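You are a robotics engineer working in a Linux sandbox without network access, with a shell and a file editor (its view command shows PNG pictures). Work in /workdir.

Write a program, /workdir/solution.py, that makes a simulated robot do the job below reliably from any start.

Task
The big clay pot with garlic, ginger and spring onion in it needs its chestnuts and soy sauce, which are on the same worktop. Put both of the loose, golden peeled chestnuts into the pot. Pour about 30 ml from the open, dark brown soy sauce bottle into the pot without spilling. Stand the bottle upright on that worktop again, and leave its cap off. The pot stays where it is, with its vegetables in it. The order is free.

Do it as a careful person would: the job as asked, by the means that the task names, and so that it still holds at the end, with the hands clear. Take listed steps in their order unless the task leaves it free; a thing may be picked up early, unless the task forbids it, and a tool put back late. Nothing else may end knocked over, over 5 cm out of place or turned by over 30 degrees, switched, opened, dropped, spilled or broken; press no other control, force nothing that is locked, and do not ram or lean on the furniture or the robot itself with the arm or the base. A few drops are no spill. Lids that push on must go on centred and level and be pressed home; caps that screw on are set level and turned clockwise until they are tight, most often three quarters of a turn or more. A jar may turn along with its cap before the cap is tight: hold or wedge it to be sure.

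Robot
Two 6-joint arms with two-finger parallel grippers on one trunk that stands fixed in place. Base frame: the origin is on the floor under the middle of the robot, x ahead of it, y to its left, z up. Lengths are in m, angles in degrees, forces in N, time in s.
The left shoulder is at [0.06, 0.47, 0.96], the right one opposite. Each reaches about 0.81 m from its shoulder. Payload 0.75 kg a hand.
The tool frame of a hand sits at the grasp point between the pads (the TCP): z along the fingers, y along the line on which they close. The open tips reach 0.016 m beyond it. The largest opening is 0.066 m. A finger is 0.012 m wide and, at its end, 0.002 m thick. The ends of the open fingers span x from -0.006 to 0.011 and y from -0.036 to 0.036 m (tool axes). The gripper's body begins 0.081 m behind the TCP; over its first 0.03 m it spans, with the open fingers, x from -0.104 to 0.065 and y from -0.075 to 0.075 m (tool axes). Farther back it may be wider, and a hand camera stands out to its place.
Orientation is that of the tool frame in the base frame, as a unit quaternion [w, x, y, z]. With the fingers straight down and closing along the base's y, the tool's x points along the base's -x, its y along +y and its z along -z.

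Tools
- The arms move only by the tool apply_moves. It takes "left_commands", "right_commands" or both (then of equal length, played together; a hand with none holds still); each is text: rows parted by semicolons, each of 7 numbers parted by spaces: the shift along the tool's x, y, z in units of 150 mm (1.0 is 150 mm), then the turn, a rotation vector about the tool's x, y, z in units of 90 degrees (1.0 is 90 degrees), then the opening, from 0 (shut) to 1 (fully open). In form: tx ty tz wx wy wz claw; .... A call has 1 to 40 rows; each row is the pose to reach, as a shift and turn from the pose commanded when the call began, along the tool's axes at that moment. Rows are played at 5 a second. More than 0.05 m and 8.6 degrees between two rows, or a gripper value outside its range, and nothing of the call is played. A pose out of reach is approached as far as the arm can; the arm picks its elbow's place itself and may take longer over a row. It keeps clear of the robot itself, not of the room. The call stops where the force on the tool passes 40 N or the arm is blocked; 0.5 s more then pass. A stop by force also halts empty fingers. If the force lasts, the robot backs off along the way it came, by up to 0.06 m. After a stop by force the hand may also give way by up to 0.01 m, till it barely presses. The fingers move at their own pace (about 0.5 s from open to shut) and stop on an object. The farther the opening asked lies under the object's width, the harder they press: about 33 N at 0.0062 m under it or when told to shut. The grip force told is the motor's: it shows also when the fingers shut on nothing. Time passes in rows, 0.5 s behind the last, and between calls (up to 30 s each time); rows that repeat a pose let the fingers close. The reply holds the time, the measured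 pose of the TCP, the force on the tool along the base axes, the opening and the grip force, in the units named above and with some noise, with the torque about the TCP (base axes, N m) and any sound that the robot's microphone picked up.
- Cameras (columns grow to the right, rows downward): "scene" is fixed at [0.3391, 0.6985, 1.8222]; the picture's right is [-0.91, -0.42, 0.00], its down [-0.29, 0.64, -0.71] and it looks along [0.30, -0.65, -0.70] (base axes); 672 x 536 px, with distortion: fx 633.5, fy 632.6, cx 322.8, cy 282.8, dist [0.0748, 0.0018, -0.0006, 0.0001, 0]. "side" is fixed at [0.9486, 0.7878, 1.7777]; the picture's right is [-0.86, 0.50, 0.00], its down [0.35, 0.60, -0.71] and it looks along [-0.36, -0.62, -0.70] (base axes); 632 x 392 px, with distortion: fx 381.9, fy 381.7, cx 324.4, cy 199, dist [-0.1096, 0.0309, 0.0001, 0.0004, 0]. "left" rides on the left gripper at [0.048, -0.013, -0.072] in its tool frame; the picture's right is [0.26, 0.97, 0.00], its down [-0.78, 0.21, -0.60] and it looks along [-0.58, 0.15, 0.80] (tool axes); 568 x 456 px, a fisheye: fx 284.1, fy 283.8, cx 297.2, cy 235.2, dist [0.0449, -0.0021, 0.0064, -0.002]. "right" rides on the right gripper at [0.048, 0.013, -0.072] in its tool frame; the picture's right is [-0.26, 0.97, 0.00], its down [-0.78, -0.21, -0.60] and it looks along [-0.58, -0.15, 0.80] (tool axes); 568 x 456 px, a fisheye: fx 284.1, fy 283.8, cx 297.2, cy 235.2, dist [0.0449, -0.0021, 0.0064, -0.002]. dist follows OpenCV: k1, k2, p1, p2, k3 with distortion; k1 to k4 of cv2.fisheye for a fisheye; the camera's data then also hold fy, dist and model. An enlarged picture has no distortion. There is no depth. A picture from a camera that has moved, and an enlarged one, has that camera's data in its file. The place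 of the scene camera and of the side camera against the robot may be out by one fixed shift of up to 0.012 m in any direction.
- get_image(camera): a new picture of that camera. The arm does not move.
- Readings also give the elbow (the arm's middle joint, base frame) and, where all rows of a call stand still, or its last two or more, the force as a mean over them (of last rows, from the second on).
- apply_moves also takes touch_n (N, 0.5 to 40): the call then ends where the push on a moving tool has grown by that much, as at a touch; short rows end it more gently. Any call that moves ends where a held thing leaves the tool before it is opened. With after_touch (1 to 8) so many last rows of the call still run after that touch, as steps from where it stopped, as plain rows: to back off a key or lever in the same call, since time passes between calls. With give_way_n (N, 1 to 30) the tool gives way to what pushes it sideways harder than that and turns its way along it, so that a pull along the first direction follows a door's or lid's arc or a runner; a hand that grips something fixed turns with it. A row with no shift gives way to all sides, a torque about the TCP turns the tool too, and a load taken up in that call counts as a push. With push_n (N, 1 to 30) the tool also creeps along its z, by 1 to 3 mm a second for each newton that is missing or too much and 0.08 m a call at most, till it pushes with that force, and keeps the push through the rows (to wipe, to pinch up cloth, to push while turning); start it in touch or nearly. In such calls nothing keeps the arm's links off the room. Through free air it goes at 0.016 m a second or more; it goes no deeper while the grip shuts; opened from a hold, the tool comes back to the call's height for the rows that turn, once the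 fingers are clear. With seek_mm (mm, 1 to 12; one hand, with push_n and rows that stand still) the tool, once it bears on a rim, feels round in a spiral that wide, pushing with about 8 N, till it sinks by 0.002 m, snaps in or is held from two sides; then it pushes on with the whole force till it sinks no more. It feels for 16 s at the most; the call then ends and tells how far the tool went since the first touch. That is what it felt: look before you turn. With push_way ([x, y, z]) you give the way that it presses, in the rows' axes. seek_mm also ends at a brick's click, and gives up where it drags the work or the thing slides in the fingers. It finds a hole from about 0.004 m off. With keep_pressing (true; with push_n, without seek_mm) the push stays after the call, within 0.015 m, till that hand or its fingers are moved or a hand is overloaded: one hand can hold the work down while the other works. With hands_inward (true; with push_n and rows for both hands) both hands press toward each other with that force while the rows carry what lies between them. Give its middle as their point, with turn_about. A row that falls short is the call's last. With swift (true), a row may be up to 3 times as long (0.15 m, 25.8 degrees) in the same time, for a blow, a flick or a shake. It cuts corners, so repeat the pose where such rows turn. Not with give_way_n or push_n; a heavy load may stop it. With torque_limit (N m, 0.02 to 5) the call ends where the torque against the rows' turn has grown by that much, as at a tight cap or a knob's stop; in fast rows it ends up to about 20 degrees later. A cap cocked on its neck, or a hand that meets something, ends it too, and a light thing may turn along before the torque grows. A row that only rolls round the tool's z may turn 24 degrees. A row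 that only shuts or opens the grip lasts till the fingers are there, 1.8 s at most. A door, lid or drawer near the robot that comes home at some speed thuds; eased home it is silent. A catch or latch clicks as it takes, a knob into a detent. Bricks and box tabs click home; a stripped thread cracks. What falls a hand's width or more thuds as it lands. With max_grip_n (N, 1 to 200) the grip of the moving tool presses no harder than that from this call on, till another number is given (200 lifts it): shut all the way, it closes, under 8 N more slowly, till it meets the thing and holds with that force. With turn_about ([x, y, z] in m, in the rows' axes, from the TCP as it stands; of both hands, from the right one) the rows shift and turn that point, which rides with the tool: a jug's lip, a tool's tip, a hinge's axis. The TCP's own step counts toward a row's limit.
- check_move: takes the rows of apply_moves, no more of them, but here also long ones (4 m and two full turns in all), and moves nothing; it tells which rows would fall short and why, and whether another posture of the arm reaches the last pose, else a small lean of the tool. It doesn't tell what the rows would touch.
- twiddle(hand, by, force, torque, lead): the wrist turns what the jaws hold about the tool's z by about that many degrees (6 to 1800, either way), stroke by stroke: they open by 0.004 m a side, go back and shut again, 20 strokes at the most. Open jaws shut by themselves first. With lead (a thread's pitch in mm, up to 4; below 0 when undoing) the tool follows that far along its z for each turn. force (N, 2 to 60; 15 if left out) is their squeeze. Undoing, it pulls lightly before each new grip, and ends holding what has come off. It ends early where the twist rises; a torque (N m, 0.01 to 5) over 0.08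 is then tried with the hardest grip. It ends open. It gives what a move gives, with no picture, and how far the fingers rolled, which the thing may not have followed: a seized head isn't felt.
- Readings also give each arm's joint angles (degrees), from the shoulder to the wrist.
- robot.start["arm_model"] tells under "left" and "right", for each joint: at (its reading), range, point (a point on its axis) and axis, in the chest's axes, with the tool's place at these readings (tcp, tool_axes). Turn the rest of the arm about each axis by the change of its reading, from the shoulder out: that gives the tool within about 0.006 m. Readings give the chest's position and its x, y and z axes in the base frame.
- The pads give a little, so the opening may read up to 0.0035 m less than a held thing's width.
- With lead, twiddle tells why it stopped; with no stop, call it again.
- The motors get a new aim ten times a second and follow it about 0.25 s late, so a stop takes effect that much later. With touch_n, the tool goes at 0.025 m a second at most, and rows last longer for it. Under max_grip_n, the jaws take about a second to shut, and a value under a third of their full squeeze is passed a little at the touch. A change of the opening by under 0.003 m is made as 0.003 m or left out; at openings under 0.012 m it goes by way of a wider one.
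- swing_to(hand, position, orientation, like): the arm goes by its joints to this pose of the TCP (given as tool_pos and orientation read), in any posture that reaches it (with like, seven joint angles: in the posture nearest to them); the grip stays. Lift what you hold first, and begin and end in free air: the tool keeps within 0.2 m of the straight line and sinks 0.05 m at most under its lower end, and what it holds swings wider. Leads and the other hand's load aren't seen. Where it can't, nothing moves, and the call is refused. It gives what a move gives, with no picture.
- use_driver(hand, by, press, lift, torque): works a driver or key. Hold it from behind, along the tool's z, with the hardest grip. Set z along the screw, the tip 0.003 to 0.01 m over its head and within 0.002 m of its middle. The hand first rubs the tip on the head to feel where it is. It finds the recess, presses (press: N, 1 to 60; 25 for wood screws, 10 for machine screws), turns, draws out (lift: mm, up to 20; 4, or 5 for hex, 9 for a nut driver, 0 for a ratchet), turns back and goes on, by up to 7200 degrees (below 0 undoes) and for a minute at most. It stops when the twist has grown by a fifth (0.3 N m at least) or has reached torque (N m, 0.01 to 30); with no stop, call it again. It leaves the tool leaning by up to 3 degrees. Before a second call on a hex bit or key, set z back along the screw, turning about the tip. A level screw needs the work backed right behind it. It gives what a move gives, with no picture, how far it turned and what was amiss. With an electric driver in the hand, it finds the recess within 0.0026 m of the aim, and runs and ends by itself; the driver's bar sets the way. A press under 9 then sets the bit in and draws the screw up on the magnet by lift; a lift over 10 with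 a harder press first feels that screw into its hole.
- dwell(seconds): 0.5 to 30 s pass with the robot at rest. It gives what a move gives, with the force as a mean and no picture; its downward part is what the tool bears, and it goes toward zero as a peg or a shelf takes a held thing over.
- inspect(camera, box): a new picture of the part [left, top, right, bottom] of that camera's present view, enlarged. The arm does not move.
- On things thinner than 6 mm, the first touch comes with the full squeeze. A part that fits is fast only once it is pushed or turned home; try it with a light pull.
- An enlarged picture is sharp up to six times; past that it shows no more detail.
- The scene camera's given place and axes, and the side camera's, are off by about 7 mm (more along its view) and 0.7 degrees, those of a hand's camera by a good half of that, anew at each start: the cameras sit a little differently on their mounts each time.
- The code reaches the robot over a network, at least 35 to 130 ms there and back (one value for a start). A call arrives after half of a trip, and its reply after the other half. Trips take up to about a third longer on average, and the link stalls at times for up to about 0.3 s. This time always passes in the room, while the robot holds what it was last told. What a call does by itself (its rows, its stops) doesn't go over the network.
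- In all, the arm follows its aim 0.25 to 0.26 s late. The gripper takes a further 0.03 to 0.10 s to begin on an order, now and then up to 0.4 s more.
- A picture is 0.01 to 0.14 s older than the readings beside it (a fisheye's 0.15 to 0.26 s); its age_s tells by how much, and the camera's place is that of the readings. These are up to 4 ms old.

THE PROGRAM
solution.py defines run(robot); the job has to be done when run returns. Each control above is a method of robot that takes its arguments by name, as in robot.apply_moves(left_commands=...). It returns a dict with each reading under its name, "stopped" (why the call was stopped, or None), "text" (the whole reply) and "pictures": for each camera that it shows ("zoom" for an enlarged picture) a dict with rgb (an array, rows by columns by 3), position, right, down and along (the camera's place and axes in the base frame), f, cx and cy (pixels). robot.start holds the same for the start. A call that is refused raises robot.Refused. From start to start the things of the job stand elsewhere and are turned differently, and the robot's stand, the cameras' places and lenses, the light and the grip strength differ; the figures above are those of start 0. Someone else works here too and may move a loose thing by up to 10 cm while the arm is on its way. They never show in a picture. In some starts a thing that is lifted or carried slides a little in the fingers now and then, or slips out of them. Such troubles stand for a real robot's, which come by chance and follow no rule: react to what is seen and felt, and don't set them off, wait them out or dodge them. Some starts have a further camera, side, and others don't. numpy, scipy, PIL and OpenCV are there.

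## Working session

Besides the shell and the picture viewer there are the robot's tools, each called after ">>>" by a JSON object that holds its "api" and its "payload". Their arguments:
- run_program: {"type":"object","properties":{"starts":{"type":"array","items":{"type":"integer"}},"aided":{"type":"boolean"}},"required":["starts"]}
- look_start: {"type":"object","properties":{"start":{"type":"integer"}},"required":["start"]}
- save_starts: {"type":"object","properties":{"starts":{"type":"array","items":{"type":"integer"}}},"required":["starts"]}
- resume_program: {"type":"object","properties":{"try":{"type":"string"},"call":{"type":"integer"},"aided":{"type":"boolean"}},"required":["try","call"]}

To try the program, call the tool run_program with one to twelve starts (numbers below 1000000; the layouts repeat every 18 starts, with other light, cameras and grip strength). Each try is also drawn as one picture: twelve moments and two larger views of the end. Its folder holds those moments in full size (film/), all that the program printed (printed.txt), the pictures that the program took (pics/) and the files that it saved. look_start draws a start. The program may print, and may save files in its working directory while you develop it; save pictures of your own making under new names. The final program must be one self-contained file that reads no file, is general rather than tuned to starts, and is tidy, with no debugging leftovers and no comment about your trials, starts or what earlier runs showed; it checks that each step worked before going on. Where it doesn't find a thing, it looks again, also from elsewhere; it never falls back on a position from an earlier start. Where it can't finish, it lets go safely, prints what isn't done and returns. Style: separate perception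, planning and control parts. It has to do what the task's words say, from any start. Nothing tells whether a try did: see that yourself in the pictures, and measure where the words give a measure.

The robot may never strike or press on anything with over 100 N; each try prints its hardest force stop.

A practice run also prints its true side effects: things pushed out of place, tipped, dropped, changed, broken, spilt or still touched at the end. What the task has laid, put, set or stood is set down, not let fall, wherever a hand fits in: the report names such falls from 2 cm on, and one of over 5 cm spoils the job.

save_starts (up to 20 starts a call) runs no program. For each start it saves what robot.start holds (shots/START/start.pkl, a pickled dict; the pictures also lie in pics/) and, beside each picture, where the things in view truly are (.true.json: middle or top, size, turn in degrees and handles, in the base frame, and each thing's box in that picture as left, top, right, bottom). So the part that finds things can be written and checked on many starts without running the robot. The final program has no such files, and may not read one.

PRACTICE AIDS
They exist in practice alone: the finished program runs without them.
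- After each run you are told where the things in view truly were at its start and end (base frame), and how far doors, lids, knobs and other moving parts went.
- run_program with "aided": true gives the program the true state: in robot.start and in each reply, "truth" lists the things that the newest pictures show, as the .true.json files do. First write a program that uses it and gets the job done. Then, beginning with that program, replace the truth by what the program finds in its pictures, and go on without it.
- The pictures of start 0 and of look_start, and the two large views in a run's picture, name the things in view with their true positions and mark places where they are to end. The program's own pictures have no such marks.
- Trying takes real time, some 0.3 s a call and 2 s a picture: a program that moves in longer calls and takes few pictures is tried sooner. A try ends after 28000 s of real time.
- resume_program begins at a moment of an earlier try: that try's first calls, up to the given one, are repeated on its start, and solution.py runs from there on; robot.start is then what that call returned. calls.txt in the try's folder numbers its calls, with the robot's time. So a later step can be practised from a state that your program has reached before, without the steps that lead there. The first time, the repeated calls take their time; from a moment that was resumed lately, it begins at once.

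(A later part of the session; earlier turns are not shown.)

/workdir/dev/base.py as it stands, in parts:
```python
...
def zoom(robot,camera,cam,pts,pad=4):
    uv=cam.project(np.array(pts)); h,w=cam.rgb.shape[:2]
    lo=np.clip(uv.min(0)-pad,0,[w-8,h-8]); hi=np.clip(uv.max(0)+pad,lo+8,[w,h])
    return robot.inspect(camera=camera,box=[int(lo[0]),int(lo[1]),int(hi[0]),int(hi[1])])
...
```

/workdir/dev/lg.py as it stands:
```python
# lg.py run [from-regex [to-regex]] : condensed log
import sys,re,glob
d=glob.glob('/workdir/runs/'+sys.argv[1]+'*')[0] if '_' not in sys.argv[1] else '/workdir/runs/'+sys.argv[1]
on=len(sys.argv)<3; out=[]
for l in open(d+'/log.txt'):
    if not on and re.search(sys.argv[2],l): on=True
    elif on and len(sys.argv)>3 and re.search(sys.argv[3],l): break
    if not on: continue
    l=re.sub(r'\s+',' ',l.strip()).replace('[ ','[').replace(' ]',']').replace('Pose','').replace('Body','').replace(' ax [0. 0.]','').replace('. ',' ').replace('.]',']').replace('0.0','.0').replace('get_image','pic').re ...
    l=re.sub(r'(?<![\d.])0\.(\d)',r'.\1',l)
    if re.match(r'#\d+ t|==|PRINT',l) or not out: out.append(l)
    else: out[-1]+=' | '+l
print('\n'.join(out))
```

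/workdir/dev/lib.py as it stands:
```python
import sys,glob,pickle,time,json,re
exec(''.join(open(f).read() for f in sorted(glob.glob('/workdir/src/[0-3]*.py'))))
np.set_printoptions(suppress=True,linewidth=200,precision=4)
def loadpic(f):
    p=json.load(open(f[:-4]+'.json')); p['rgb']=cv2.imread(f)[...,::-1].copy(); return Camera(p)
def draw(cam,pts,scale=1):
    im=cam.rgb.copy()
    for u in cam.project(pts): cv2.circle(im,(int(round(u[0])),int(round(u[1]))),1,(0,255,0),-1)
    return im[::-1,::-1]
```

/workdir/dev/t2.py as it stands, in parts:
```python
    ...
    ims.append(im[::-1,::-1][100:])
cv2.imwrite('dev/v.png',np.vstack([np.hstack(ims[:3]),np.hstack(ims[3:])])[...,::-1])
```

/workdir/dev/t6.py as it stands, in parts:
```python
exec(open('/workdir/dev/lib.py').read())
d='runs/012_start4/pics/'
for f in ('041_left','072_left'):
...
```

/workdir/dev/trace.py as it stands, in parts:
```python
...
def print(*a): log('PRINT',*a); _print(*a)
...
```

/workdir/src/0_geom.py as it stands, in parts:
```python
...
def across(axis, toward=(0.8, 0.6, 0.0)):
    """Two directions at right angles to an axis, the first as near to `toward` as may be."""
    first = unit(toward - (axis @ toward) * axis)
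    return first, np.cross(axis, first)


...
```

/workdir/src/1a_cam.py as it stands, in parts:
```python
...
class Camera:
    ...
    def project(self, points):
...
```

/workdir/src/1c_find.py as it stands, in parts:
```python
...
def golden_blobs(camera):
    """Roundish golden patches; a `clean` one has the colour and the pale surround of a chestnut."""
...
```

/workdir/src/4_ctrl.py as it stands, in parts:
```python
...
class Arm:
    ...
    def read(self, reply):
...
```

```bash
cd /workdir; python3 dev/lg.py 013 '== pick' '== gauge' | sed -E 's/ F \[[^]]*\]//; s/ q \[[^]]*\]//' | cut -c1-260 | head -95
```

```text
== pick left [.5794 .2297 .9173]
#5 t9.8 l n10 ([.5434 .2491 1.0464] y-24 p70) err [2 2 5] [-.4 -.1 -.1] w .0659 g0 | #6 pic left | mount_error ([-.0037 .0023 .0065], .9159) (.5s) | #7 pic left | find_nuts ([.6417 .1432 .9173], [.5759 .2265 .9173])
== take left [.5759 .2265 .9173] axes(y-25 p70) (.11, .06, .03)
#8 t12.2 l n4 ([.5396 .2435 1.0276] y-25 p70) err [2 2 1] [-.3 .2 -0] w .056 g0
#9 t13.1 l n1 ([.5388 .2428 1.0274] y-25 p70) err [-0 2 -3] [-.1 .7 .2] w .056 g0
#10 t13.9 l n1 ([.5415 .2416 1.0377] y-25 p70) err [-0 1 -1] [-.2 .5 -.1] w .056 g0
#11 t14.8 l n1 ([.5403 .242 1.0259] y-25 p70) err [0 -1 -2] [-.2 .8 -.1] w .056 g0 | #12 pic left | nut_blob Blob([.0915 .0963] True) | locate_nut ([.574 .2267 .9184], .0178, .0406)
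#13 t16.7 l n5 ([.5539 .2359 .9933] y-25 p69) err [0 -1 5] [-.3 .2 .2] w .056 g0
#14 t17.6 l n1 ([.5546 .2365 .9853] y-25 p70) err [1 -1 4] [-.4 -.2 .1] w .056 g0 | #15 pic left | nut_blob Blob([.12 .1256] True) | locate_nut ([.5731 .2265 .9199], .0177, .2538)
#16 t19.3 l n4 ([.5609 .2334 .955] y-25 p71) err [-1 2 0] [-.3 .4 .1] w .056 g0
#17 t20.1 l n1 ([.5622 .2328 .9552] y-25 p70) err [-1 3 -4] [-.2 .7 .1] w .056 g0
#18 t21.0 l n1 ([.5636 .2305 .9622] y-25 p70) err [-0 3 -4] [-.2 .6 .2] w .056 g0
#19 t21.8 l n1 ([.5642 .2298 .9604] y-25 p70) err [2 1 -1] [-.3 .3 .1] w .056 g0 | #20 pic left | nut_blob Blob([.1473 .1546] True) | locate_nut ([.5728 .2263 .9202], .0177, .3725)
#21 t23.8 l n5 ([.5689 .2275 .9334] y-25 p70) err [-0 2 1] [-.3 .6 .1] w .056 g0
#22 t24.6 l n1 ([.5705 .227 .9302] y-24 p70) err [-1 2 0] [-.5 .8 .1] w .056 g0 | #23 pic left | nut_blob Blob([.1884 .2006] True) | locate_nut ([.5726 .2257 .9203], .0177, .6607)
#24 t27.3 l n1 ([.5726 .2253 .9306] y-26 p70) err [1 -0 0] [0 .4 .1] w .034 g12
#25 t29.9 l n10 ([.5814 .2245 1.0894] y-25 p64) err [5 -2 -28] [.1 2.8 -.1] w .034 g12
== survey right 22
#26 t32.4 r n9 ([.4276 -.322 1.2713] y21 p61) err [-3 -2 1] [.3 .6 -0] w .0659 g0 | #27 pic right [(N, [.579, .23, 1.082], 15)] | mount_error ([-.0018 .0022 .0021], .6747)
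#28 t34.3 r n1 ([.4293 -.3208 1.2723] y22 p60) err [-2 -1 2] [.2 .1 -.1] w .0 g25 | #29 pic right [(N, [.579, .231, 1.083], 15)] | find_pot (([.6292 -.0984 .9076] ax [0 1.1]), .7912) (1.0s) | level right ([.6294 -.0885 .9126]) tilt [1.1 -0 0] in tool [-90.5 13
== hand_over left right
#30 t40.5 r n18 ([.5166 -.1958 1.2306] y81 p5) err [-2 2 2] [-.6 .5 -.4] w .056 g0
#31 t44.3 l n16 ([.5412 -.0285 1.2027] y-64 p6) err [2 -0 -5] [-1 .2 .4] w .034 g12
#32 t45.1 l n1 ([.542 -.0298 1.2004] y-64 p5) err [4 -2 -11] [-1.3 -0 -0] w .034 g12
#33 t46.0 l n1 ([.5417 -.0301 1.1985] y-64 p6) err [8 -6 -25] [-2 -.4 -.6] w .034 g12
== take right [.5467 -.0516 1.2038] axes(y80 p5) (.13, .07, .035)
#34 t46.9 r n1 ([.5239 -.1928 1.2198] y80 p5) err [-0 -1 4] [-.1 .7 -1] w .056 g0
#35 t47.8 r n1 ([.5231 -.1901 1.2174] y80 p5) err [1 -2 2] [.2 .6 -.9] w .056 g0 | #36 pic right [(N, [.545, -.031, 1.197], 74)] | nut_blob Blob([.0744 .0781] True) | locate_nut ([.5397 -.0482 1.1937], .0169, .0068)
#37 t5.0 r n7 ([.5255 -.1275 1.1974] y80 p5) err [0 -2 -4] [-.1 .5 -.1] w .056 g0
#38 t50.9 r n1 ([.5259 -.1267 1.204] y80 p5) err [1 -1 -3] [-.3 .4 .1] w .056 g0 | #39 pic right | nut_blob Blob([.1006 .1021] False) | locate_nut ([.5409 -.0345 1.1969], .0176, .77)
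#40 t53.0 r n6 ([.5315 -.0794 1.2025] y80 p5) err [-1 -1 -4] [-.1 .7 0] w .056 g0 | #41 pic right [(N, [.544, -.031, 1.197], 74)] | nut_blob Blob([.1326 .1371] False) | locate_nut ([.5412 -.0313 1.1982], .0179, 1.165)
#42 t54.9 r n5 ([.5393 -.0409 1.1995] y80 p5) err [-1 -0 -6] [-.3 1 .2] w .056 g0
#43 t55.7 r n1 ([.5409 -.0407 1.2001] y80 p5) err [1 1 -7] [-0 1.2 .2] w .056 g0
#44 t56.7 r n1 ([.5409 -.0406 1.1994] y80 p5) err [3 3 -11] [.1 1.3 .3] w .056 g0
#45 t57.6 r n1 ([.5394 -.0408 1.1987] y80 p5) err [5 5 -16] [-.2 1.6 .7] w .056 g0 | #46 pic right [(N, [.544, -.031, 1.198], 74)] | nut_blob Blob([.1726 .1893] False) | locate_nut ([.5393 -.0332 1.1986], .0175, 1.3783)
#47 t60.1 r n1 ([.5382 -.0401 1.1982] y81 p5) err [3 6 -16] [-.4 1.6 .8] w .0353 g12
#48 t61.2 l n1 ([.5396 -.0294 1.2003] y-64 p6) err [6 -5 -24] [-2.1 .1 -.8] w .0521 g0
#49 t63.2 l n7 ([.511 .0305 1.2084] y-64 p6) err [8 -8 -22] [-2.2 .3 -.5] w .0521 g0
#50 t67.5 l n18 ([.4381 .3159 1.2589] y-23 p62) err [7 -4 -11] [.3 1.5 .1] w .0521 g0
== lay_down right
#52 t71.9 r n13 ([.4701 -.1955 1.1797] y33 p49) err [7 4 -13] [.2 1.6 -.2] w .0353 g12 | #53 pic right [(N, [.479, -.192, 1.168], 115)] | find_pot (([.6267 -.0827 .9129] ax [-.6 -.3]), .6191) (.9s) | level right ([.6222 -.0849 .9091]) tilt [.8 .6 -0] in tool [
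#54 t75.6 r n9 ([.6149 -.1181 1.0547] y32 p53) err [-1 1 -4] [.3 .3 -.4] w .0353 g12
#55 t76.5 r n1 ([.6167 -.1184 1.0589] y32 p53) err [-0 1 -5] [.5 .6 -.4] w .0353 g12 | #56 pic right [(N, [.628, -.116, 1.048], 119)] | refind_pot (([.6195 -.0764 .91] ax [-.1 -.2]), .4197) | plan_nut_release (([.6496 -.0974 .9525] y32 p54), [.0312 -.0101 0], 
#57 t78.9 r n7 ([.6406 -.1032 .9962] y33 p52) err [-1 1 -1] [.2 .5 -.1] w .0353 g12
#58 t81.2 r n8 ([.6508 -.0976 .9606] y32 p53) err [0 0 7] [.1 -.3 -.1] w .0353 g12
#59 t83.4 r n4 ([.651 -.0978 .9509] y32 p54) err [2 -0 6] [.3 -.3 -.1] w .034 g11
#60 t84.9 r n1 ([.6508 -.0981 .9555] y32 p54) err [2 -0 10] [.2 -.6 -.2] w .0502 g0
#61 t89.6 r n20 ([.4622 -.1942 1.1747] y34 p49) err [5 4 -14] [.5 2 -.4] w .0502 g0
== survey left 22
#62 t92.8 l n1 ([.4343 .319 1.2656] y-22 p61) err [3 -1 -4] [-0 .9 .1] w .0 g15 | #63 pic left [(N, [.658, -.107, .938], 62)] | find_pot (([.6284 -.0801 .9052] ax [-.1 .1]), .791) (.9s) | level left ([.6273 -.079 .9037]) tilt [-1.5 -.6 0] in tool [-150.9 -297.
== pick left [.6466 .147 .9147]
#64 t97.2 l n12 ([.5949 .2012 1.0281] y-43 p55) err [1 4 5] [-.5 .2 -.1] w .0659 g0 | #65 pic left | find_nuts ([.6417 .1422 .9147])
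== take left [.6417 .1422 .9147] axes(y-44 p55) (.11, .06, .03)
#66 t99.4 l n4 ([.5933 .1878 1.0102] y-44 p55) err [1 2 -0] [-.4 .3 -.1] w .0549 g0
#67 t100.3 l n1 ([.5919 .1882 1.0089] y-45 p56) err [-0 2 -7] [.1 .9 -0] w .0549 g0
#68 t101.1 l n1 ([.5936 .1879 1.0184] y-44 p55) err [-1 0 -9] [.2 1 .3] w .0549 g0
#69 t102.0 l n1 ([.5943 .188 1.0175] y-44 p55) err [1 -1 -7] [.1 1.1 .1] w .0549 g0 | #70 pic left | nut_blob Blob([.0734 .0773] True) | locate_nut ([.644 .1407 .9124], .0152, .0773)
#71 t104.0 l n6 ([.6142 .1706 .9745] y-43 p55) err [-1 3 -4] [-.1 1.1 0] w .0549 g0
#72 t104.9 l n1 ([.6155 .1676 .9722] y-44 p55) err [-2 3 -4] [-.2 1 .2] w .0549 g0 | #73 pic left | nut_blob Blob([.0993 .1066] True) | locate_nut ([.6414 .1417 .9166], .0148, .5044)
#74 t106.6 l n4 ([.6263 .1564 .9519] y-44 p55) err [-1 3 -4] [-.1 1 .3] w .0549 g0 | #75 pic left | nut_blob Blob([.1211 .1292] True) | locate_nut ([.641 .1422 .9169], .0148, .4474)
#76 t108.3 l n4 ([.6383 .1458 .9292] y-44 p55) err [-1 3 -2] [-.2 .8 .3] w .0549 g0 | #77 pic left | nut_blob Blob([.1548 .1674] True) | locate_nut ([.6388 .1437 .9196], .0143, .5541)
#78 t110.8 l n1 ([.6398 .1457 .9287] y-43 p55) err [1 3 -2] [-.3 .6 .4] w .0287 g12
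#79 t113.5 l n10 ([.639 .1442 1.0814] y-29 p42) err [4 -2 -33] [-.2 3.4 .3] w .0287 g13 | plan_nut_release (([.5891 -.0778 .9444] y-46 p30), [-.0325 -.0048 0], -.01) | plan_nut_release (([.6204 -.0548 .9525] y37 p54), [.0018 .0328 0], .024)
== hand_over left right
#80 t117.3 r n14 ([.5102 -.1929 1.223] y80 p6) err [-1 0 -2] [.1 .7 -.1] w .056 g0
#81 t121.2 l n15 ([.5479 -.034 1.1733] y-64 p8) err [8 -5 -31] [-2.7 0 -.7] w .0287 g13
#82 t123.0 l n5 ([.5401 -.0317 1.2018] y-64 p5) err [8 -9 -34] [-3 .1 -.7] w .0287 g13
== take right [.5375 -.0485 1.2062] axes(y80 p5) (.13, .07, .035)
#83 t123.8 r n1 ([.5135 -.189 1.22] y80 p5) err [-1 -2 -3] [-.2 1.1 -0] w .056 g0
#84 t124.7 r n1 ([.5146 -.1859 1.2227] y80 p5) err [1 -1 -1] [-0 .6 -.1] w .056 g0
#85 t125.5 r n1 ([.5144 -.1859 1.2159] y80 p5) err [3 0 -5] [0 .5 .4] w .056 g0
#86 t126.4 r n1 ([.5143 -.1861 1.215] y80 p6) err [5 1 -15] [.1 1 1.5] w .056 g0 | #87 pic right [(N, [.543, -.032, 1.204], 83)] | nut_blob Blob([.064 .0682] False) | locate_nut ([.539 -.037 1.1993], .0154, .0674)
#88 t128.8 r n7 ([.519 -.1189 1.222] y80 p5) err [-1 -1 -2] [-.1 .8 0] w .056 g0
#89 t129.6 r n1 ([.5246 -.1165 1.2143] y80 p5) err [-1 -2 3] [-.1 .4 -1] w .056 g0
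#90 t130.5 r n1 ([.5251 -.116 1.2092] y80 p5) err [-1 -1 4] [-.1 .2 -.9] w .056 g0 | #91 pic right [(N, [.542, -.032, 1.207], 83)] | nut_blob Blob([.0913 .0973] False) | locate_nut ([.5358 -.0434 1.2025], .0148, 1.4475)
#92 t132.2 r n4 ([.5285 -.0878 1.2021] y80 p5) err [-0 -1 -3] [-.3 .6 -.1] w .056 g0
#93 t133.0 r n1 ([.5301 -.088 1.2029] y80 p6) err [2 -1 -9] [0 1.1 .6] w .056 g0
#94 t133.9 r n1 ([.5295 -.0877 1.2102] y80 p5) err [5 0 -13] [.2 1.2 1.1] w .056 g0
#95 t134.8 r n1 ([.5293 -.0877 1.2093] y80 p5) err [7 1 -13] [.4 1.1 .8] w .056 g0 | #96 pic right [(N, [.542, -.032, 1.209], 83)] | nut_blob Blob([.1061 .118] False) | locate_nut ([.5344 -.0457 1.2037], .0145, 2.0341)
#97 t136.7 r n5 ([.5258 -.0585 1.2152] y80 p5) err [0 -1 -5] [0 .7 -.2] w .056 g0
#98 t137.9 r n1 ([.532 -.0556 1.2074] y80 p5) err [-0 -0 -4] [-0 .8 -.1] w .056 g0 | #99 pic right [(N, [.541, -.032, 1.21], 83)] | nut_blob Blob([.1307 .1474] False) | locate_nut ([.5349 -.0402 1.2058], .0149, 2.5333)
#100 t141.4 r n1 ([.5328 -.0551 1.2068] y80 p5) err [1 0 -5] [-0 .8 -.1] w .0006 g0
PRINT chestnut: the fingers missed it
== withdraw left
== withdraw right | plan_nut_release (([.5891 -.0778 .9444] y-46 p30), [-.0325 -.0048 0], -.01) | plan_nut_release (([.6204 -.0548 .9525] y37 p54), [.0018 .0328 0], .024)
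== hand_over left right
#101 t143.7 r n7 ([.5188 -.1899 1.2083] y80 p6) err [8 3 -17] [-.2 1.4 1.3] w .0559 g0
#102 t144.6 l n1 ([.5378 -.0316 1.2019] y-64 p5) err [-2 -3 -3] [.1 .3 .6] w .0285 g12
#103 t145.4 l n1 ([.5414 -.0286 1.1993] y-64 p5) err [-0 -3 -8] [-.4 .2 .4] w .0285 g13
#104 t146.3 l n1 ([.5414 -.0276 1.2068] y-64 p6) err [3 -2 -10] [-1.1 -.2 -0] w .0285 g13
== take right [.5388 -.0444 1.2112] axes(y80 p5) (.13, .07, .035)
#105 t147.7 r n4 ([.5163 -.1843 1.2194] y80 p5) err [10 2 -23] [-.5 1.5 2.2] w .0559 g0
#106 t148.6 r n1 ([.5152 -.1826 1.2244] y80 p5) err [10 2 -25] [-.3 1.3 2.4] w .0559 g0 | #107 pic right [(N, [.544, -.028, 1.207], 83)] | nut_blob Blob([.0638 .0696] False) | locate_nut ([.5397 -.0343 1.2034], .0157, .0583)
#108 t150.9 r n7 ([.5141 -.1151 1.2347] y80 p4) err [-1 0 -3] [-.1 .6 -0] w .0559 g0
#109 t152.3 r n4 ([.5262 -.1134 1.2135] y80 p5) err [-1 0 -2] [-0 .9 -.4] w .0559 g0 | #110 pic right [(N, [.543, -.029, 1.208], 83)] | nut_blob Blob([.0916 .097] False) | locate_nut ([.5394 -.0332 1.2059], .0156, .9185)
```

View /workdir/runs/013_start0/film.png

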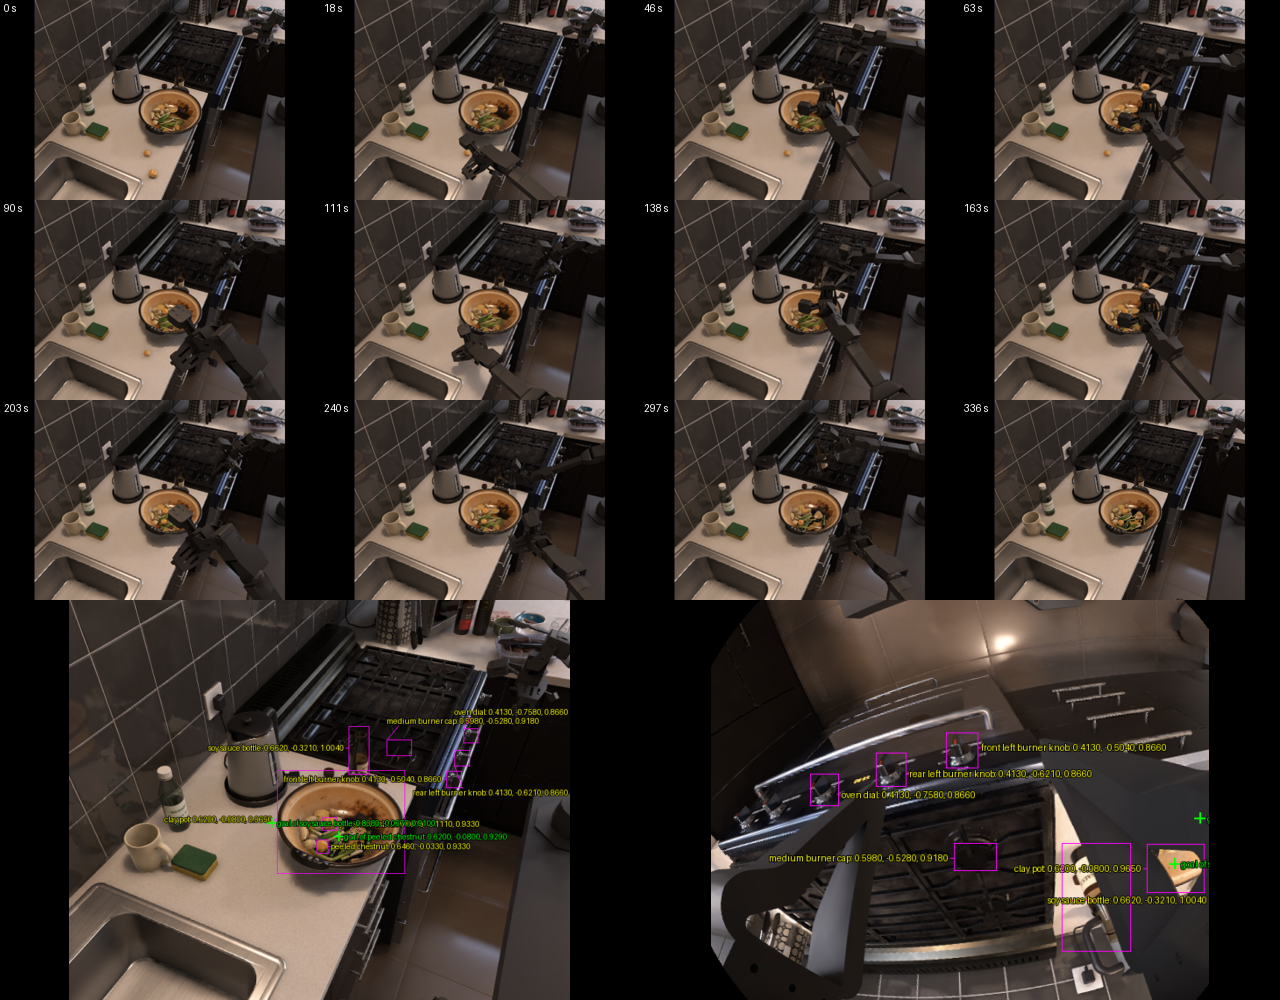

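```bash
cd /workdir && ls -l --time-style=full-iso runs/013_start0/pics/*.png | awk '{print $7,$9}' | sed 's/runs.013_start0.pics.//' | sort | awk 'NR%6==1' | cut -c1-8,19- | tr '\n' ' '; ls -l --time-style=full-iso runs/013_start0 | awk '{print $7,$9}'; python3 dev/lg.py 013 '== gauge' | sed -E 's/ F \[[^]]*\]//; s/ q \[[^]]*\]//' | cut -c1-330 | grep -v "dark_area -> .0$" | head -75; ls runs/013_start0/pics | grep right.png | tr '\n' ' '
```

```text
00:00:00 000_left.png 00:00:00 007_left.png 00:00:00 032_right.png 00:00:00 064_right.png 00:00:00 091_left.png 00:00:00 129_right.png 00:00:00 160_left.png 00:00:00 171_zoom.png 00:00:00 179_zoom.png 00:00:00 201_right.png 00:00:00 217_zoom.png 00:00:00 230_zoom.png 00:00:00 242_zoom.png 00:00:00 259_right.png 00:00:00 282_right.png  
00:00:00.000000000 calls.txt
19:35:47.182387970 film
00:00:00.000000000 film.png
19:32:47.155379043 log.txt
19:31:43.769895579 pics
19:32:47.155379043 printed.txt
19:10:16.514387970 solution.py
== gauge right ([.6679 -.329 .9119])
#140 t205.9 r n9 ([.5927 -.3439 1.1522] y13 p60) err [-2 2 0] [-0 .1 -.2] w .0659 g0 | #141 pic right | mount_error ([-.0026 .0036 .0017], .7001) | #142 pic right | refind_bottle (([.6606 -.3236 .9097] ax [-.1 .9]), .748) (1.2s) | level right ([.6601 -.3169 .9103]) tilt [1.5 .6 -0] in tool [20.5 5.7 178] | #143 inspect right | s
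#144 t209.1 r n1 ([.5998 -.3343 1.1524] y14 p58) err [-2 -3 2] [.4 .1 .2] w .0659 g0 | #145 pic right | mount_error ([-.0019 .0027 .0014], .6495) | #146 pic right | refind_bottle (([.6603 -.3163 .9105] ax [0 -.1]), .7481) (1.3s) | level right ([.6604 -.317 .9104]) tilt [1.4 .6 -0] in tool [33.1 3.3 172.5] | #147 inspect right | 
#148 t212.4 r n1 ([.5758 -.3393 1.1406] y14 p66) err [3 -0 -10] [.2 1 -.1] w .0659 g0 | #149 pic right | mount_error ([-.0033 .003 .0019], .5905) | #150 pic right | refind_bottle (([.6608 -.3186 .9107] ax [-.2 .3]), .7418) (1.1s) | level right ([.6593 -.3167 .9103]) tilt [1.6 .8 -0] in tool [-17.9 -0 174.3] | #151 inspect right 
== serve right ([.6593 -.3167 .9103]) 151.3122 3.0
#152 t217.4 l n11 ([.4819 .0594 1.1816] y-44 p46) err [-1 2 -3] [-.3 1.3 .4] w .0659 g0 | #153 pic left | find_pot (([.629 -.0854 .9089] ax [-1.2 -.6]), .8148) (.8s) | level left ([.6205 -.0895 .9064]) tilt [-2.3 .6 0] in tool [-14.3 -4.3 282.9]
#154 t220.6 l n8 ([.4326 .0965 1.105] y-45 p33) err [3 -5 -16] [-.3 1.9 .2] w .0659 g0 | #155 pic left | refind_pot (([.6161 -.09 .9061] ax [-.2 -.1]), .7946) | level left ([.6153 -.0903 .9056]) tilt [-2.4 .8 0] in tool [-40.4 0 285.3]
== grasp right ([.6593 -.3167 .9103]) | plan_bottle_grasp (0, 15)
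#156 t223.4 r n8 ([.5673 -.3399 1.0367] y14 p47) err [3 1 -15] [.3 2.2 -.2] w .0659 g0 | #157 pic right | refind_bottle (([.6597 -.3126 .9123] ax [-.4 -.6]), .7133) (.9s) | level right ([.6577 -.3156 .91]) tilt [1 1.2 -0] in tool [-38.5 3.2 98.9]
#158 t227.3 r n11 ([.5756 -.338 1.0098] y15 p13) err [1 2 5] [-.2 .1 -.3] w .0659 g0
#159 t228.8 r n4 ([.5768 -.3393 .9911] y14 p14) err [2 -1 6] [.2 -.6 -.2] w .0659 g0
#160 t229.7 r n1 ([.5758 -.3383 .9875] y14 p15) err [1 -3 3] [.2 -.4 -.3] w .0659 g0
#161 t230.6 r n1 ([.574 -.335 .9848] y14 p16) err [-1 -2 -5] [.3 .8 -.3] w .0659 g0 | #162 pic right | refind_bottle (([.656 -.3066 .9088] ax [.8 -1.2]), .7539) (1.0s) | level right ([.6579 -.3093 .9111]) tilt [-.2 .4 -0] in tool [-26.2 5.3 83.2]
#163 t233.3 r n5 ([.6138 -.3205 .9957] y15 p14) err [-2 -2 -1] [.1 .3 -.4] w .0659 g0
#164 t234.2 r n1 ([.6155 -.3202 .9921] y15 p15) err [-2 -1 -0] [.1 .2 -.6] w .0659 g0 | #165 pic right | refind_bottle (([.6587 -.3108 .911] ax [-0 .2]), .737) (1.0s) | level right ([.6587 -.3104 .9112]) tilt [-0 .4 -0] in tool [-8.3 -1.9 43.6]
#166 t237.2 r n6 ([.6637 -.3069 .9894] y15 p15) err [-2 1 -2] [-0 .1 -.6] w .0659 g0
#167 t238.1 r n1 ([.6645 -.3079 .988] y15 p16) err [-2 2 -6] [.1 .9 -.4] w .0659 g0
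#168 t238.9 r n1 ([.6656 -.3105 .9883] y15 p16) err [0 1 -12] [-.2 1.8 -.5] w .0659 g0
#169 t239.8 r n1 ([.666 -.3108 .9898] y15 p15) err [3 -2 -17] [.4 2.1 -.2] w .0659 g0 | #170 pic right | refind_bottle (([.6577 -.3114 .9119] ax [.1 .2]), .5635) | level right ([.658 -.311 .9124]) tilt [.2 .3 -0] in tool [2 1.7 -7.7]
#171 t241.8 r n1 ([.6656 -.3082 .9917] y15 p15) err [2 0 -15] [-.2 1.7 -.4] w .0488 g33
== lift right (([.658 -.311 .9124]), ([.6656 -.3082 .9917] y15 p15), ([.6633 -.3087 1.0076] y15 p13), 0, 15)
#172 t244.1 r n8 ([.6653 -.3092 1.0266] y15 p17) err [2 -1 -40] [0 3.9 -.3] w .0488 g33 T2.22
#173 t247.2 r n12 ([.6734 -.3058 1.151] y15 p30) err [10 2 -41] [.2 4 -.2] w .0488 g33 T15.29 | #174 pic right [(B, [.671, -.31, 1.165], 15)] | refind_held (([.0807 .0009 .0108] [-.968 -.001 -.252]), .5818) (1.0s)
== pour right left 151.3122 3.0
#175 t252.4 r n17 ([.6416 -.22 1.1369] y4 p17) err [9 3 -32] [-1.7 2.4 -.9] w .0488 g33 T55.34 | #176 pic right [(B, [.634, -.216, 1.142], 56)] | refind_held (([.0787 -0 .0117] [-.966 .004 -.258]), .5953) (.8s)
#177 t255.7 r n8 ([.6384 -.2223 1.0995] y5 p17) err [4 4 -20] [-1.7 .9 -.8] w .0488 g33 T73.54
#178 t257.4 r n4 ([.6395 -.2252 1.0999] y5 p17) err [0 2 -8] [-.7 .1 -.2] w .0488 g33 T73.02
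#179 t258.8 r n4 ([.6417 -.2256 1.0865] y4 p18) err [-1 -1 -9] [-.7 .5 -.1] w .0488 g33 T73.60 | #180 pic right [(B, [.634, -.222, 1.089], 74)] | refind_held (([.0795 .0003 .0111] [-.967 0 -.253]), .5626) (.9s) | #181 pic left | #182 inspect left
#183 t261.4 r n1 ([.642 -.2251 1.0859] y4 p18) err [-1 -1 -10] [-.8 .5 -.2] w .0488 g33 T77.28
#194 t267.5 r n1 ([.6429 -.2239 1.0858] y4 p18) err [0 1 -10] [-.9 .4 -.2] w .0488 g33 T8.05 | #195 inspect left | dark_area -> .7264
#196 t268.6 r n1 ([.6431 -.2239 1.086] y4 p18) err [0 1 -10] [-1 .3 -.1] w .0488 g33 T80.40 | #197 inspect left [(B, [.635, -.221, 1.087], 81)] | dark_area -> .7264
#200 t270.7 r n1 ([.6433 -.2242 1.0865] y4 p18) err [0 0 -9] [-.6 .2 -0] w .0488 g33 T81.30 | #201 inspect left | dark_area -> 3.3899
#202 t271.7 r n1 ([.643 -.2239 1.0858] y4 p18) err [0 1 -10] [-.9 .2 -.6] w .0488 g34 T82.21 | #203 inspect left [(B, [.635, -.221, 1.086], 82)] | dark_area -> .4843
#204 t272.8 r n1 ([.643 -.2239 1.0853] y4 p18) err [0 1 -11] [-1.1 .2 -.1] w .0488 g33 T82.15 | #205 inspect left | dark_area -> 1.9371
#206 t273.9 r n1 ([.6432 -.2239 1.0856] y4 p18) err [0 1 -10] [-1 .2 0] w .0488 g34 T82.56 | #207 inspect left [(B, [.635, -.221, 1.086], 83)] | dark_area -> 1.2107
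#208 t275.0 r n1 ([.6434 -.224 1.0857] y4 p18) err [1 0 -10] [-.8 .2 0] w .0488 g33 T83.09 | #209 inspect left | dark_area -> .2421
#210 t276.1 r n1 ([.6435 -.224 1.0856] y4 p18) err [1 0 -10] [-.8 .3 .1] w .0488 g33 T83.53 | #211 inspect left [(B, [.635, -.221, 1.086], 84)] | dark_area -> .7264
#212 t277.1 r n1 ([.6439 -.2242 1.0859] y4 p18) err [1 0 -10] [-.6 .2 .1] w .0488 g34 T83.99 | #213 inspect left | dark_area -> 6.7797
#214 t278.1 r n1 ([.6433 -.224 1.084] y4 p19) err [0 0 -12] [-1.2 .2 -.6] w .0488 g33 T84.97 | #215 inspect left [(B, [.635, -.221, 1.084], 85)] | dark_area -> 1.9371
#216 t279.2 r n1 ([.6436 -.2239 1.085] y4 p18) err [1 1 -11] [-1 .2 -.1] w .0488 g33 T84.97 | #217 inspect left [(B, [.635, -.221, 1.085], 85)] | dark_area -> 66.5865
#218 t280.2 r n1 ([.6436 -.2246 1.0843] y4 p18) err [1 -0 -11] [-1 .4 -.2] w .0488 g33 T85.53
#219 t281.2 r n1 ([.6436 -.2246 1.0842] y4 p18) err [1 -0 -12] [-1.1 .3 -.1] w .0488 g33 T85.70
#220 t282.0 r n1 ([.643 -.2243 1.0835] y4 p19) err [0 0 -12] [-1.2 .3 -.3] w .0488 g33 T86.27
#221 t283.0 r n1 ([.6432 -.2242 1.0838] y4 p18) err [0 0 -12] [-1.1 .3 -.6] w .0488 g33 T86.94 | #223 inspect left [(N, [.658, -.112, .936], 40), (N, [.645, -.033, .933], 127), (B, [.635, -.22, 1.083], 87)]
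#224 t289.7 r n1 ([.6435 -.2239 1.084] y4 p18) err [1 1 -12] [-1.1 .4 -.8] w .0488 g33 T79.69 | #225 pic right [(N, [.658, -.112, .936], 39), (B, [.635, -.22, 1.085], 80)] | refind_held (([.0801 -.0001 .0107] [-.968 -.002 -.252]), .5826) (.8s)
== stand right (([.658 -.311 .9124]), ([.6656 -.3082 .9917] y15 p15), ([.6633 -.3087 1.0076] y15 p13), 0, 15)
#226 t293.6 r n10 ([.6481 -.2205 1.1186] y4 p20) err [6 2 -31] [-1.9 2.1 -1.3] w .0488 g33 T50.20
#227 t297.5 r n16 ([.668 -.3067 1.1443] y16 p31) err [9 3 -39] [.1 3.9 -.3] w .0488 g33 T16.33 | #228 pic right [(N, [.661, -.111, .933], 18), (N, [.646, -.033, .933], 127), (B, [.666, -.311, 1.159], 16)] | refind_held (([.079 .0016 .0119] [-.966 -.003 -.259]), .5143) (.8s)
#229 t301.0 r n9 ([.6654 -.3094 1.0583] y15 p15) err [7 4 -32] [-.2 3.8 -.3] w .0488 g34 T.13
#230 t303.2 r n8 ([.6607 -.3124 1.0413] y15 p12) err [1 1 -2] [-.5 .8 -.3] w .0488 g32 T2.96
#231 t305.1 r n6 ([.6643 -.3122 1.0059] y14 p15) err [-2 -1 -8] [.2 1.2 -.2] w .0488 g34 T.39
#232 t306.0 r n1 ([.6663 -.3111 1.0098] y15 p15) err [-2 -2 -10] [.2 1.5 -.3] w .0488 g33 T.37
#233 t308.0 r n7 ([.6703 -.3087 .9941] y15 p15) err [1 -1 -3] [.4 1.1 -.5] w .0488 g33 T.52
#234 t309.5 r n4 ([.6684 -.3091 .9922] y15 p14) err [2 -0 3] [.3 -.4 -.5] w .0488 g33 T1.40
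#235 t311.2 r n5 ([.6683 -.3096 .9921] y15 p14) err [5 1 12] [.2 -1.8 -.2] w .0488 g33 T1.49
#236 t312.2 r n1 ([.6664 -.3098 .9914] y15 p15) err [5 1 14] [-.1 -2.3 .1] w .0488 g33 T.58 | #237 pic right [(B, [.661, -.321, 1.004], 0)]
#238 t314.3 r n1 ([.6664 -.3102 .9916] y15 p15) err [5 1 14] [.2 -2.2 .1] w .0659 g0
#239 t316.9 r n9 ([.5792 -.3326 .9725] y15 p14) err [3 0 -20] [0 -1 .3] w .0659 g0
#240 t319.3 r n9 ([.5592 -.3371 1.0274] y15 p44) err [-4 -1 -27] [-0 -.8 .1] w .0659 g0
== gauge right ([.658 -.311 .9124])
#241 t321.6 r n8 ([.5761 -.3334 1.1465] y15 p58) err [-9 -3 -6] [-.3 -2.8 .1] w .0659 g0 | #242 pic right [(B, [.662, -.321, 1.004], 0)] | mount_error ([-.0026 .003 .0018], .684) | #243 pic right | refind_bottle (([.6632 -.3271 .9111] ax [-.4 1.2]), .7364) (1.1s) | level right ([.6602 -.3183 .9106]) tilt [1.4 .7 -0] in tool [10 
#245 t324.6 r n1 ([.5905 -.3343 1.1442] y15 p56) err [-12 -1 -6] [-.2 -2.1 .3] w .0659 g0 | #246 pic right | mount_error ([-.0017 .0037 .0008], .6183) | #247 pic right | refind_bottle (([.6601 -.3175 .9107] ax [0 -.1]), .7184) (1.1s) | level right ([.6602 -.3181 .9107]) tilt [1.3 .7 -0] in tool [27.9 -1.6 168.9] | #248 inspect r
#249 t327.4 r n1 ([.5713 -.3396 1.1317] y14 p63) err [-2 1 -19] [-.1 -2.1 .3] w .0659 g0 | #250 pic right | mount_error ([-.0032 .0033 .0022], .6434) | #251 pic right | refind_bottle (([.6608 -.3193 .9105] ax [-.1 .1]), .7208) (1.1s) | level right ([.6602 -.3185 .9103]) tilt [1.5 .8 -0] in tool [-16.3 -2.1 169.3] | #252 inspect 
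PRINT about 36 ml of sauce poured
== park
== withdraw left
#253 t333.2 l n15 ([.3047 .4706 1.1513] y-172 p89) err [4 0 -7] [.2 1.1 .2] w .0659 g0
== withdraw right
#254 t336.1 r n11 ([.2956 -.4722 1.1335] y23 p87) err [-5 -2 -25] [-1.2 -2.9 .1] w .0659 g0
PRINT Done.
000_right.png 032_right.png 034_right.png 043_right.png 046_right.png 049_right.png 055_right.png 064_right.png 068_right.png 106_right.png 111_right.png 116_right.png 120_right.png 129_right.png 132_right.png 136_right.png 138_right.png 147_right.png 151_right.png 162_right.png 164_right.png 167_right.png 169_right.png 170_right.png 173_right.png 174_right.png 177_right.png 178_right.png 186_right.png 192_right.png 195_right.png 201_right.png 205_right.png 208_right.png 212_right.png 259_right.png 263_right.png 272_right.png 278_right.png 279_right.png 282_right.png 283_right.png 286_right.png 287_right.png 
```

```bash
cd /workdir && cat > dev/t7.py <<'EOF'
exec(open('/workdir/dev/lib.py').read())
ims=[]
for f in sys.argv[2:]:
    c=loadpic('runs/%s/pics/%s.png'%(sys.argv[1],f)); im=(255*(c.rgb/255)**.75).astype(np.uint8)
    for b in golden_blobs(c):
        a,s=across(b.ray); 
        for u in c.project(c.position+b.ray+b.radii[1]*(np.outer(np.cos(np.arange(0,6.3,.25)),a)+np.outer(np.sin(np.arange(0,6.3,.25)),s))): cv2.circle(im,tuple(int(round(v)) for v in u),1,(0,255,0),-1)
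    im=im[::-1,::-1][60:420,90:490].copy(); cv2.putText(im,f,(4,14),0,.5,(255,255,0),1); ims.append(im)
while len(ims)%4: ims.append(ims[0]*0)
cv2.imwrite('dev/v.png',np.vstack([np.hstack(ims[i:i+4]) for i in range(0,len(ims),4)])[...,::-1])
EOF
python3 dev/t7.py 013_start0 043_right 046_right 049_right 055_right 106_right 111_right 116_right 120_right 129_right 132_right 136_right 138_right; grep -E "sauce_level|SOUND" runs/013_start0/log.txt | tr '\n' ' '
```

```text
    sauce_level 0.0734      sauce_level 0.0728      sauce_level 0.0728      sauce_level 0.0558      sauce_level 0.0558      sauce_level 0.0558  
```

View /workdir/dev/v.png

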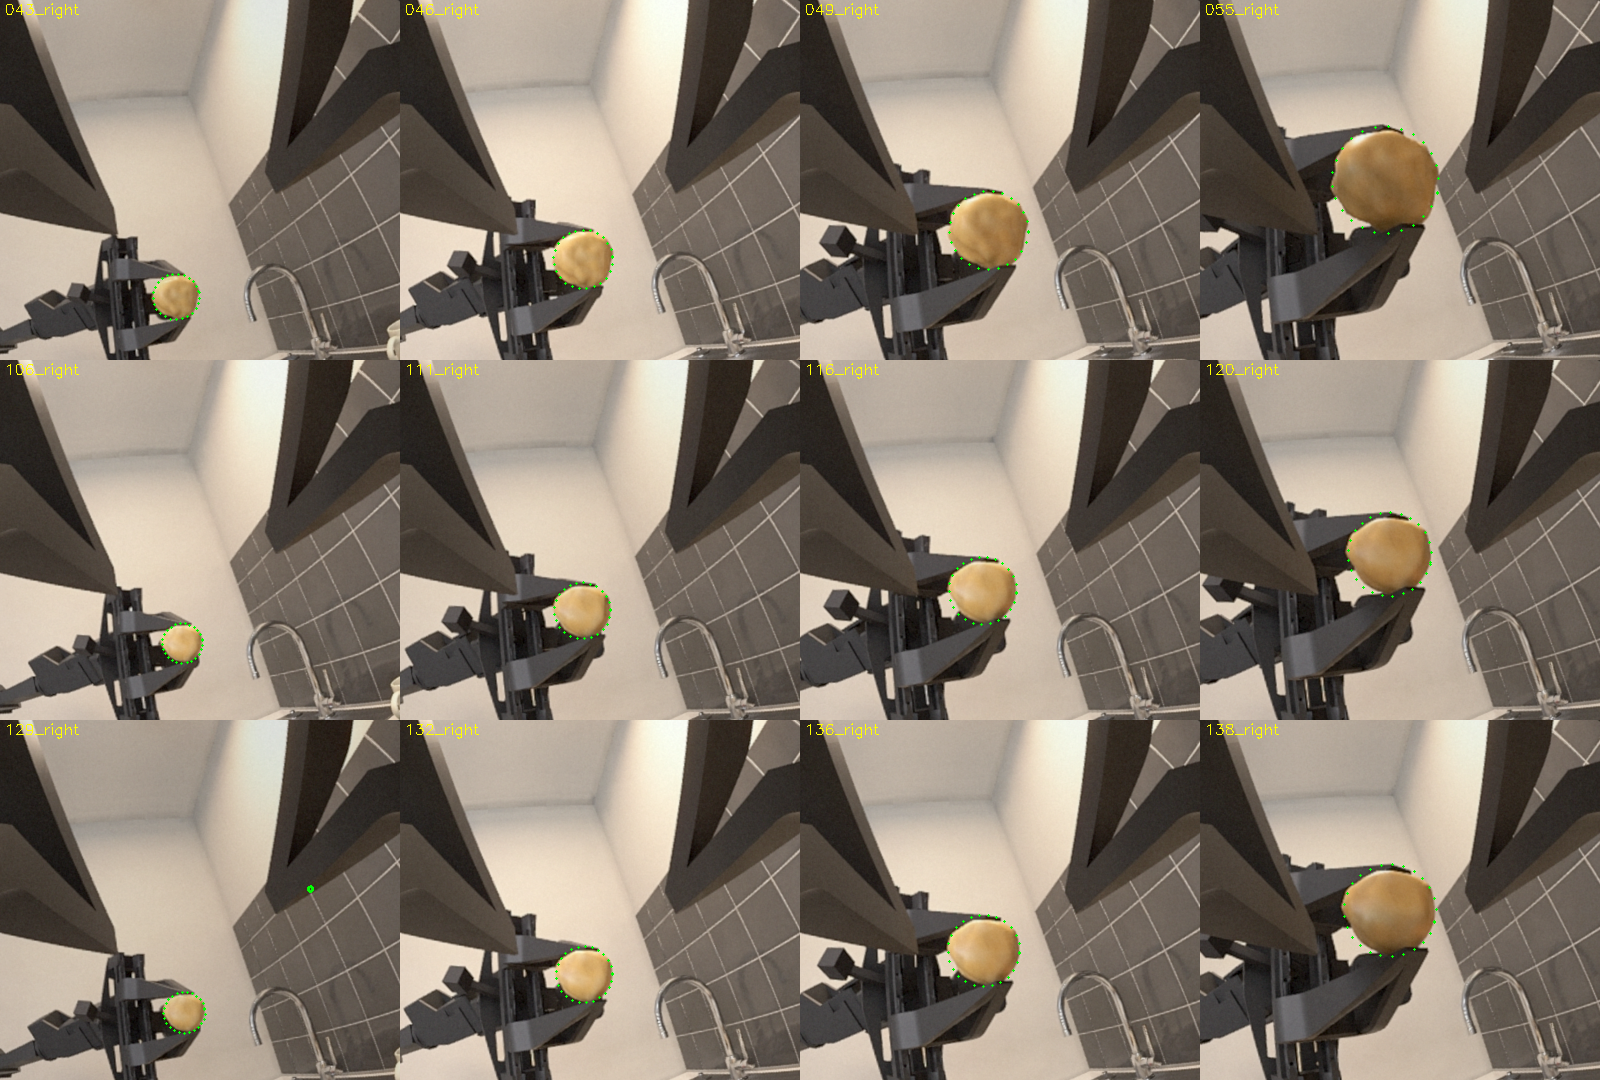

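```bash
cd /workdir && python3 - <<'EOF'
import cv2,numpy as np
ims=[]
for d,fs,box in (('012_start4','173 175 177 179 181 183 185 188 190 192 194'.split(),(.25,.3,.65,.9)),('007_start0','064 067 069 071 073 075 078'.split(),None)):
    import glob
    if box is None:
        fs=[f.split('/')[-1][:3] for f in sorted(glob.glob('runs/007_start0/pics/*zoom.png'))][-14:-3]; box=(.15,0.,.85,1.)
    row=[]
    for f in fs:
        im=cv2.imread(f'runs/{d}/pics/{f}_zoom.png')[::-1,::-1]; h,w=im.shape[:2]
        im=im[int(box[1]*h):int(box[3]*h),int(box[0]*w):int(box[2]*w)]; im=cv2.resize(im,(170,300),interpolation=cv2.INTER_AREA); im=(255*(im/255)**.6).astype(np.uint8); cv2.putText(im,f,(4,14),0,.5,(0,255,255),1); row.append(im)
    ims.append(np.hstack(row))
fs=sorted(glob.glob('runs/013_start0/pics/2[45]*zoom.png'))[-6:]
row=[cv2.resize((255*(cv2.imread(f)[::-1,::-1]/255)**.6).astype(np.uint8),(311,300),interpolation=cv2.INTER_AREA) for f in fs]
r=np.hstack(row); ims.append(np.pad(r,((0,0),(0,1870-r.shape[1]),(0,0))))
cv2.imwrite('dev/v.png',np.vstack(ims)); print(fs)
EOF
```

```text
['runs/013_start0/pics/242_zoom.png', 'runs/013_start0/pics/244_zoom.png', 'runs/013_start0/pics/246_zoom.png', 'runs/013_start0/pics/248_zoom.png', 'runs/013_start0/pics/250_zoom.png', 'runs/013_start0/pics/257_zoom.png']
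```

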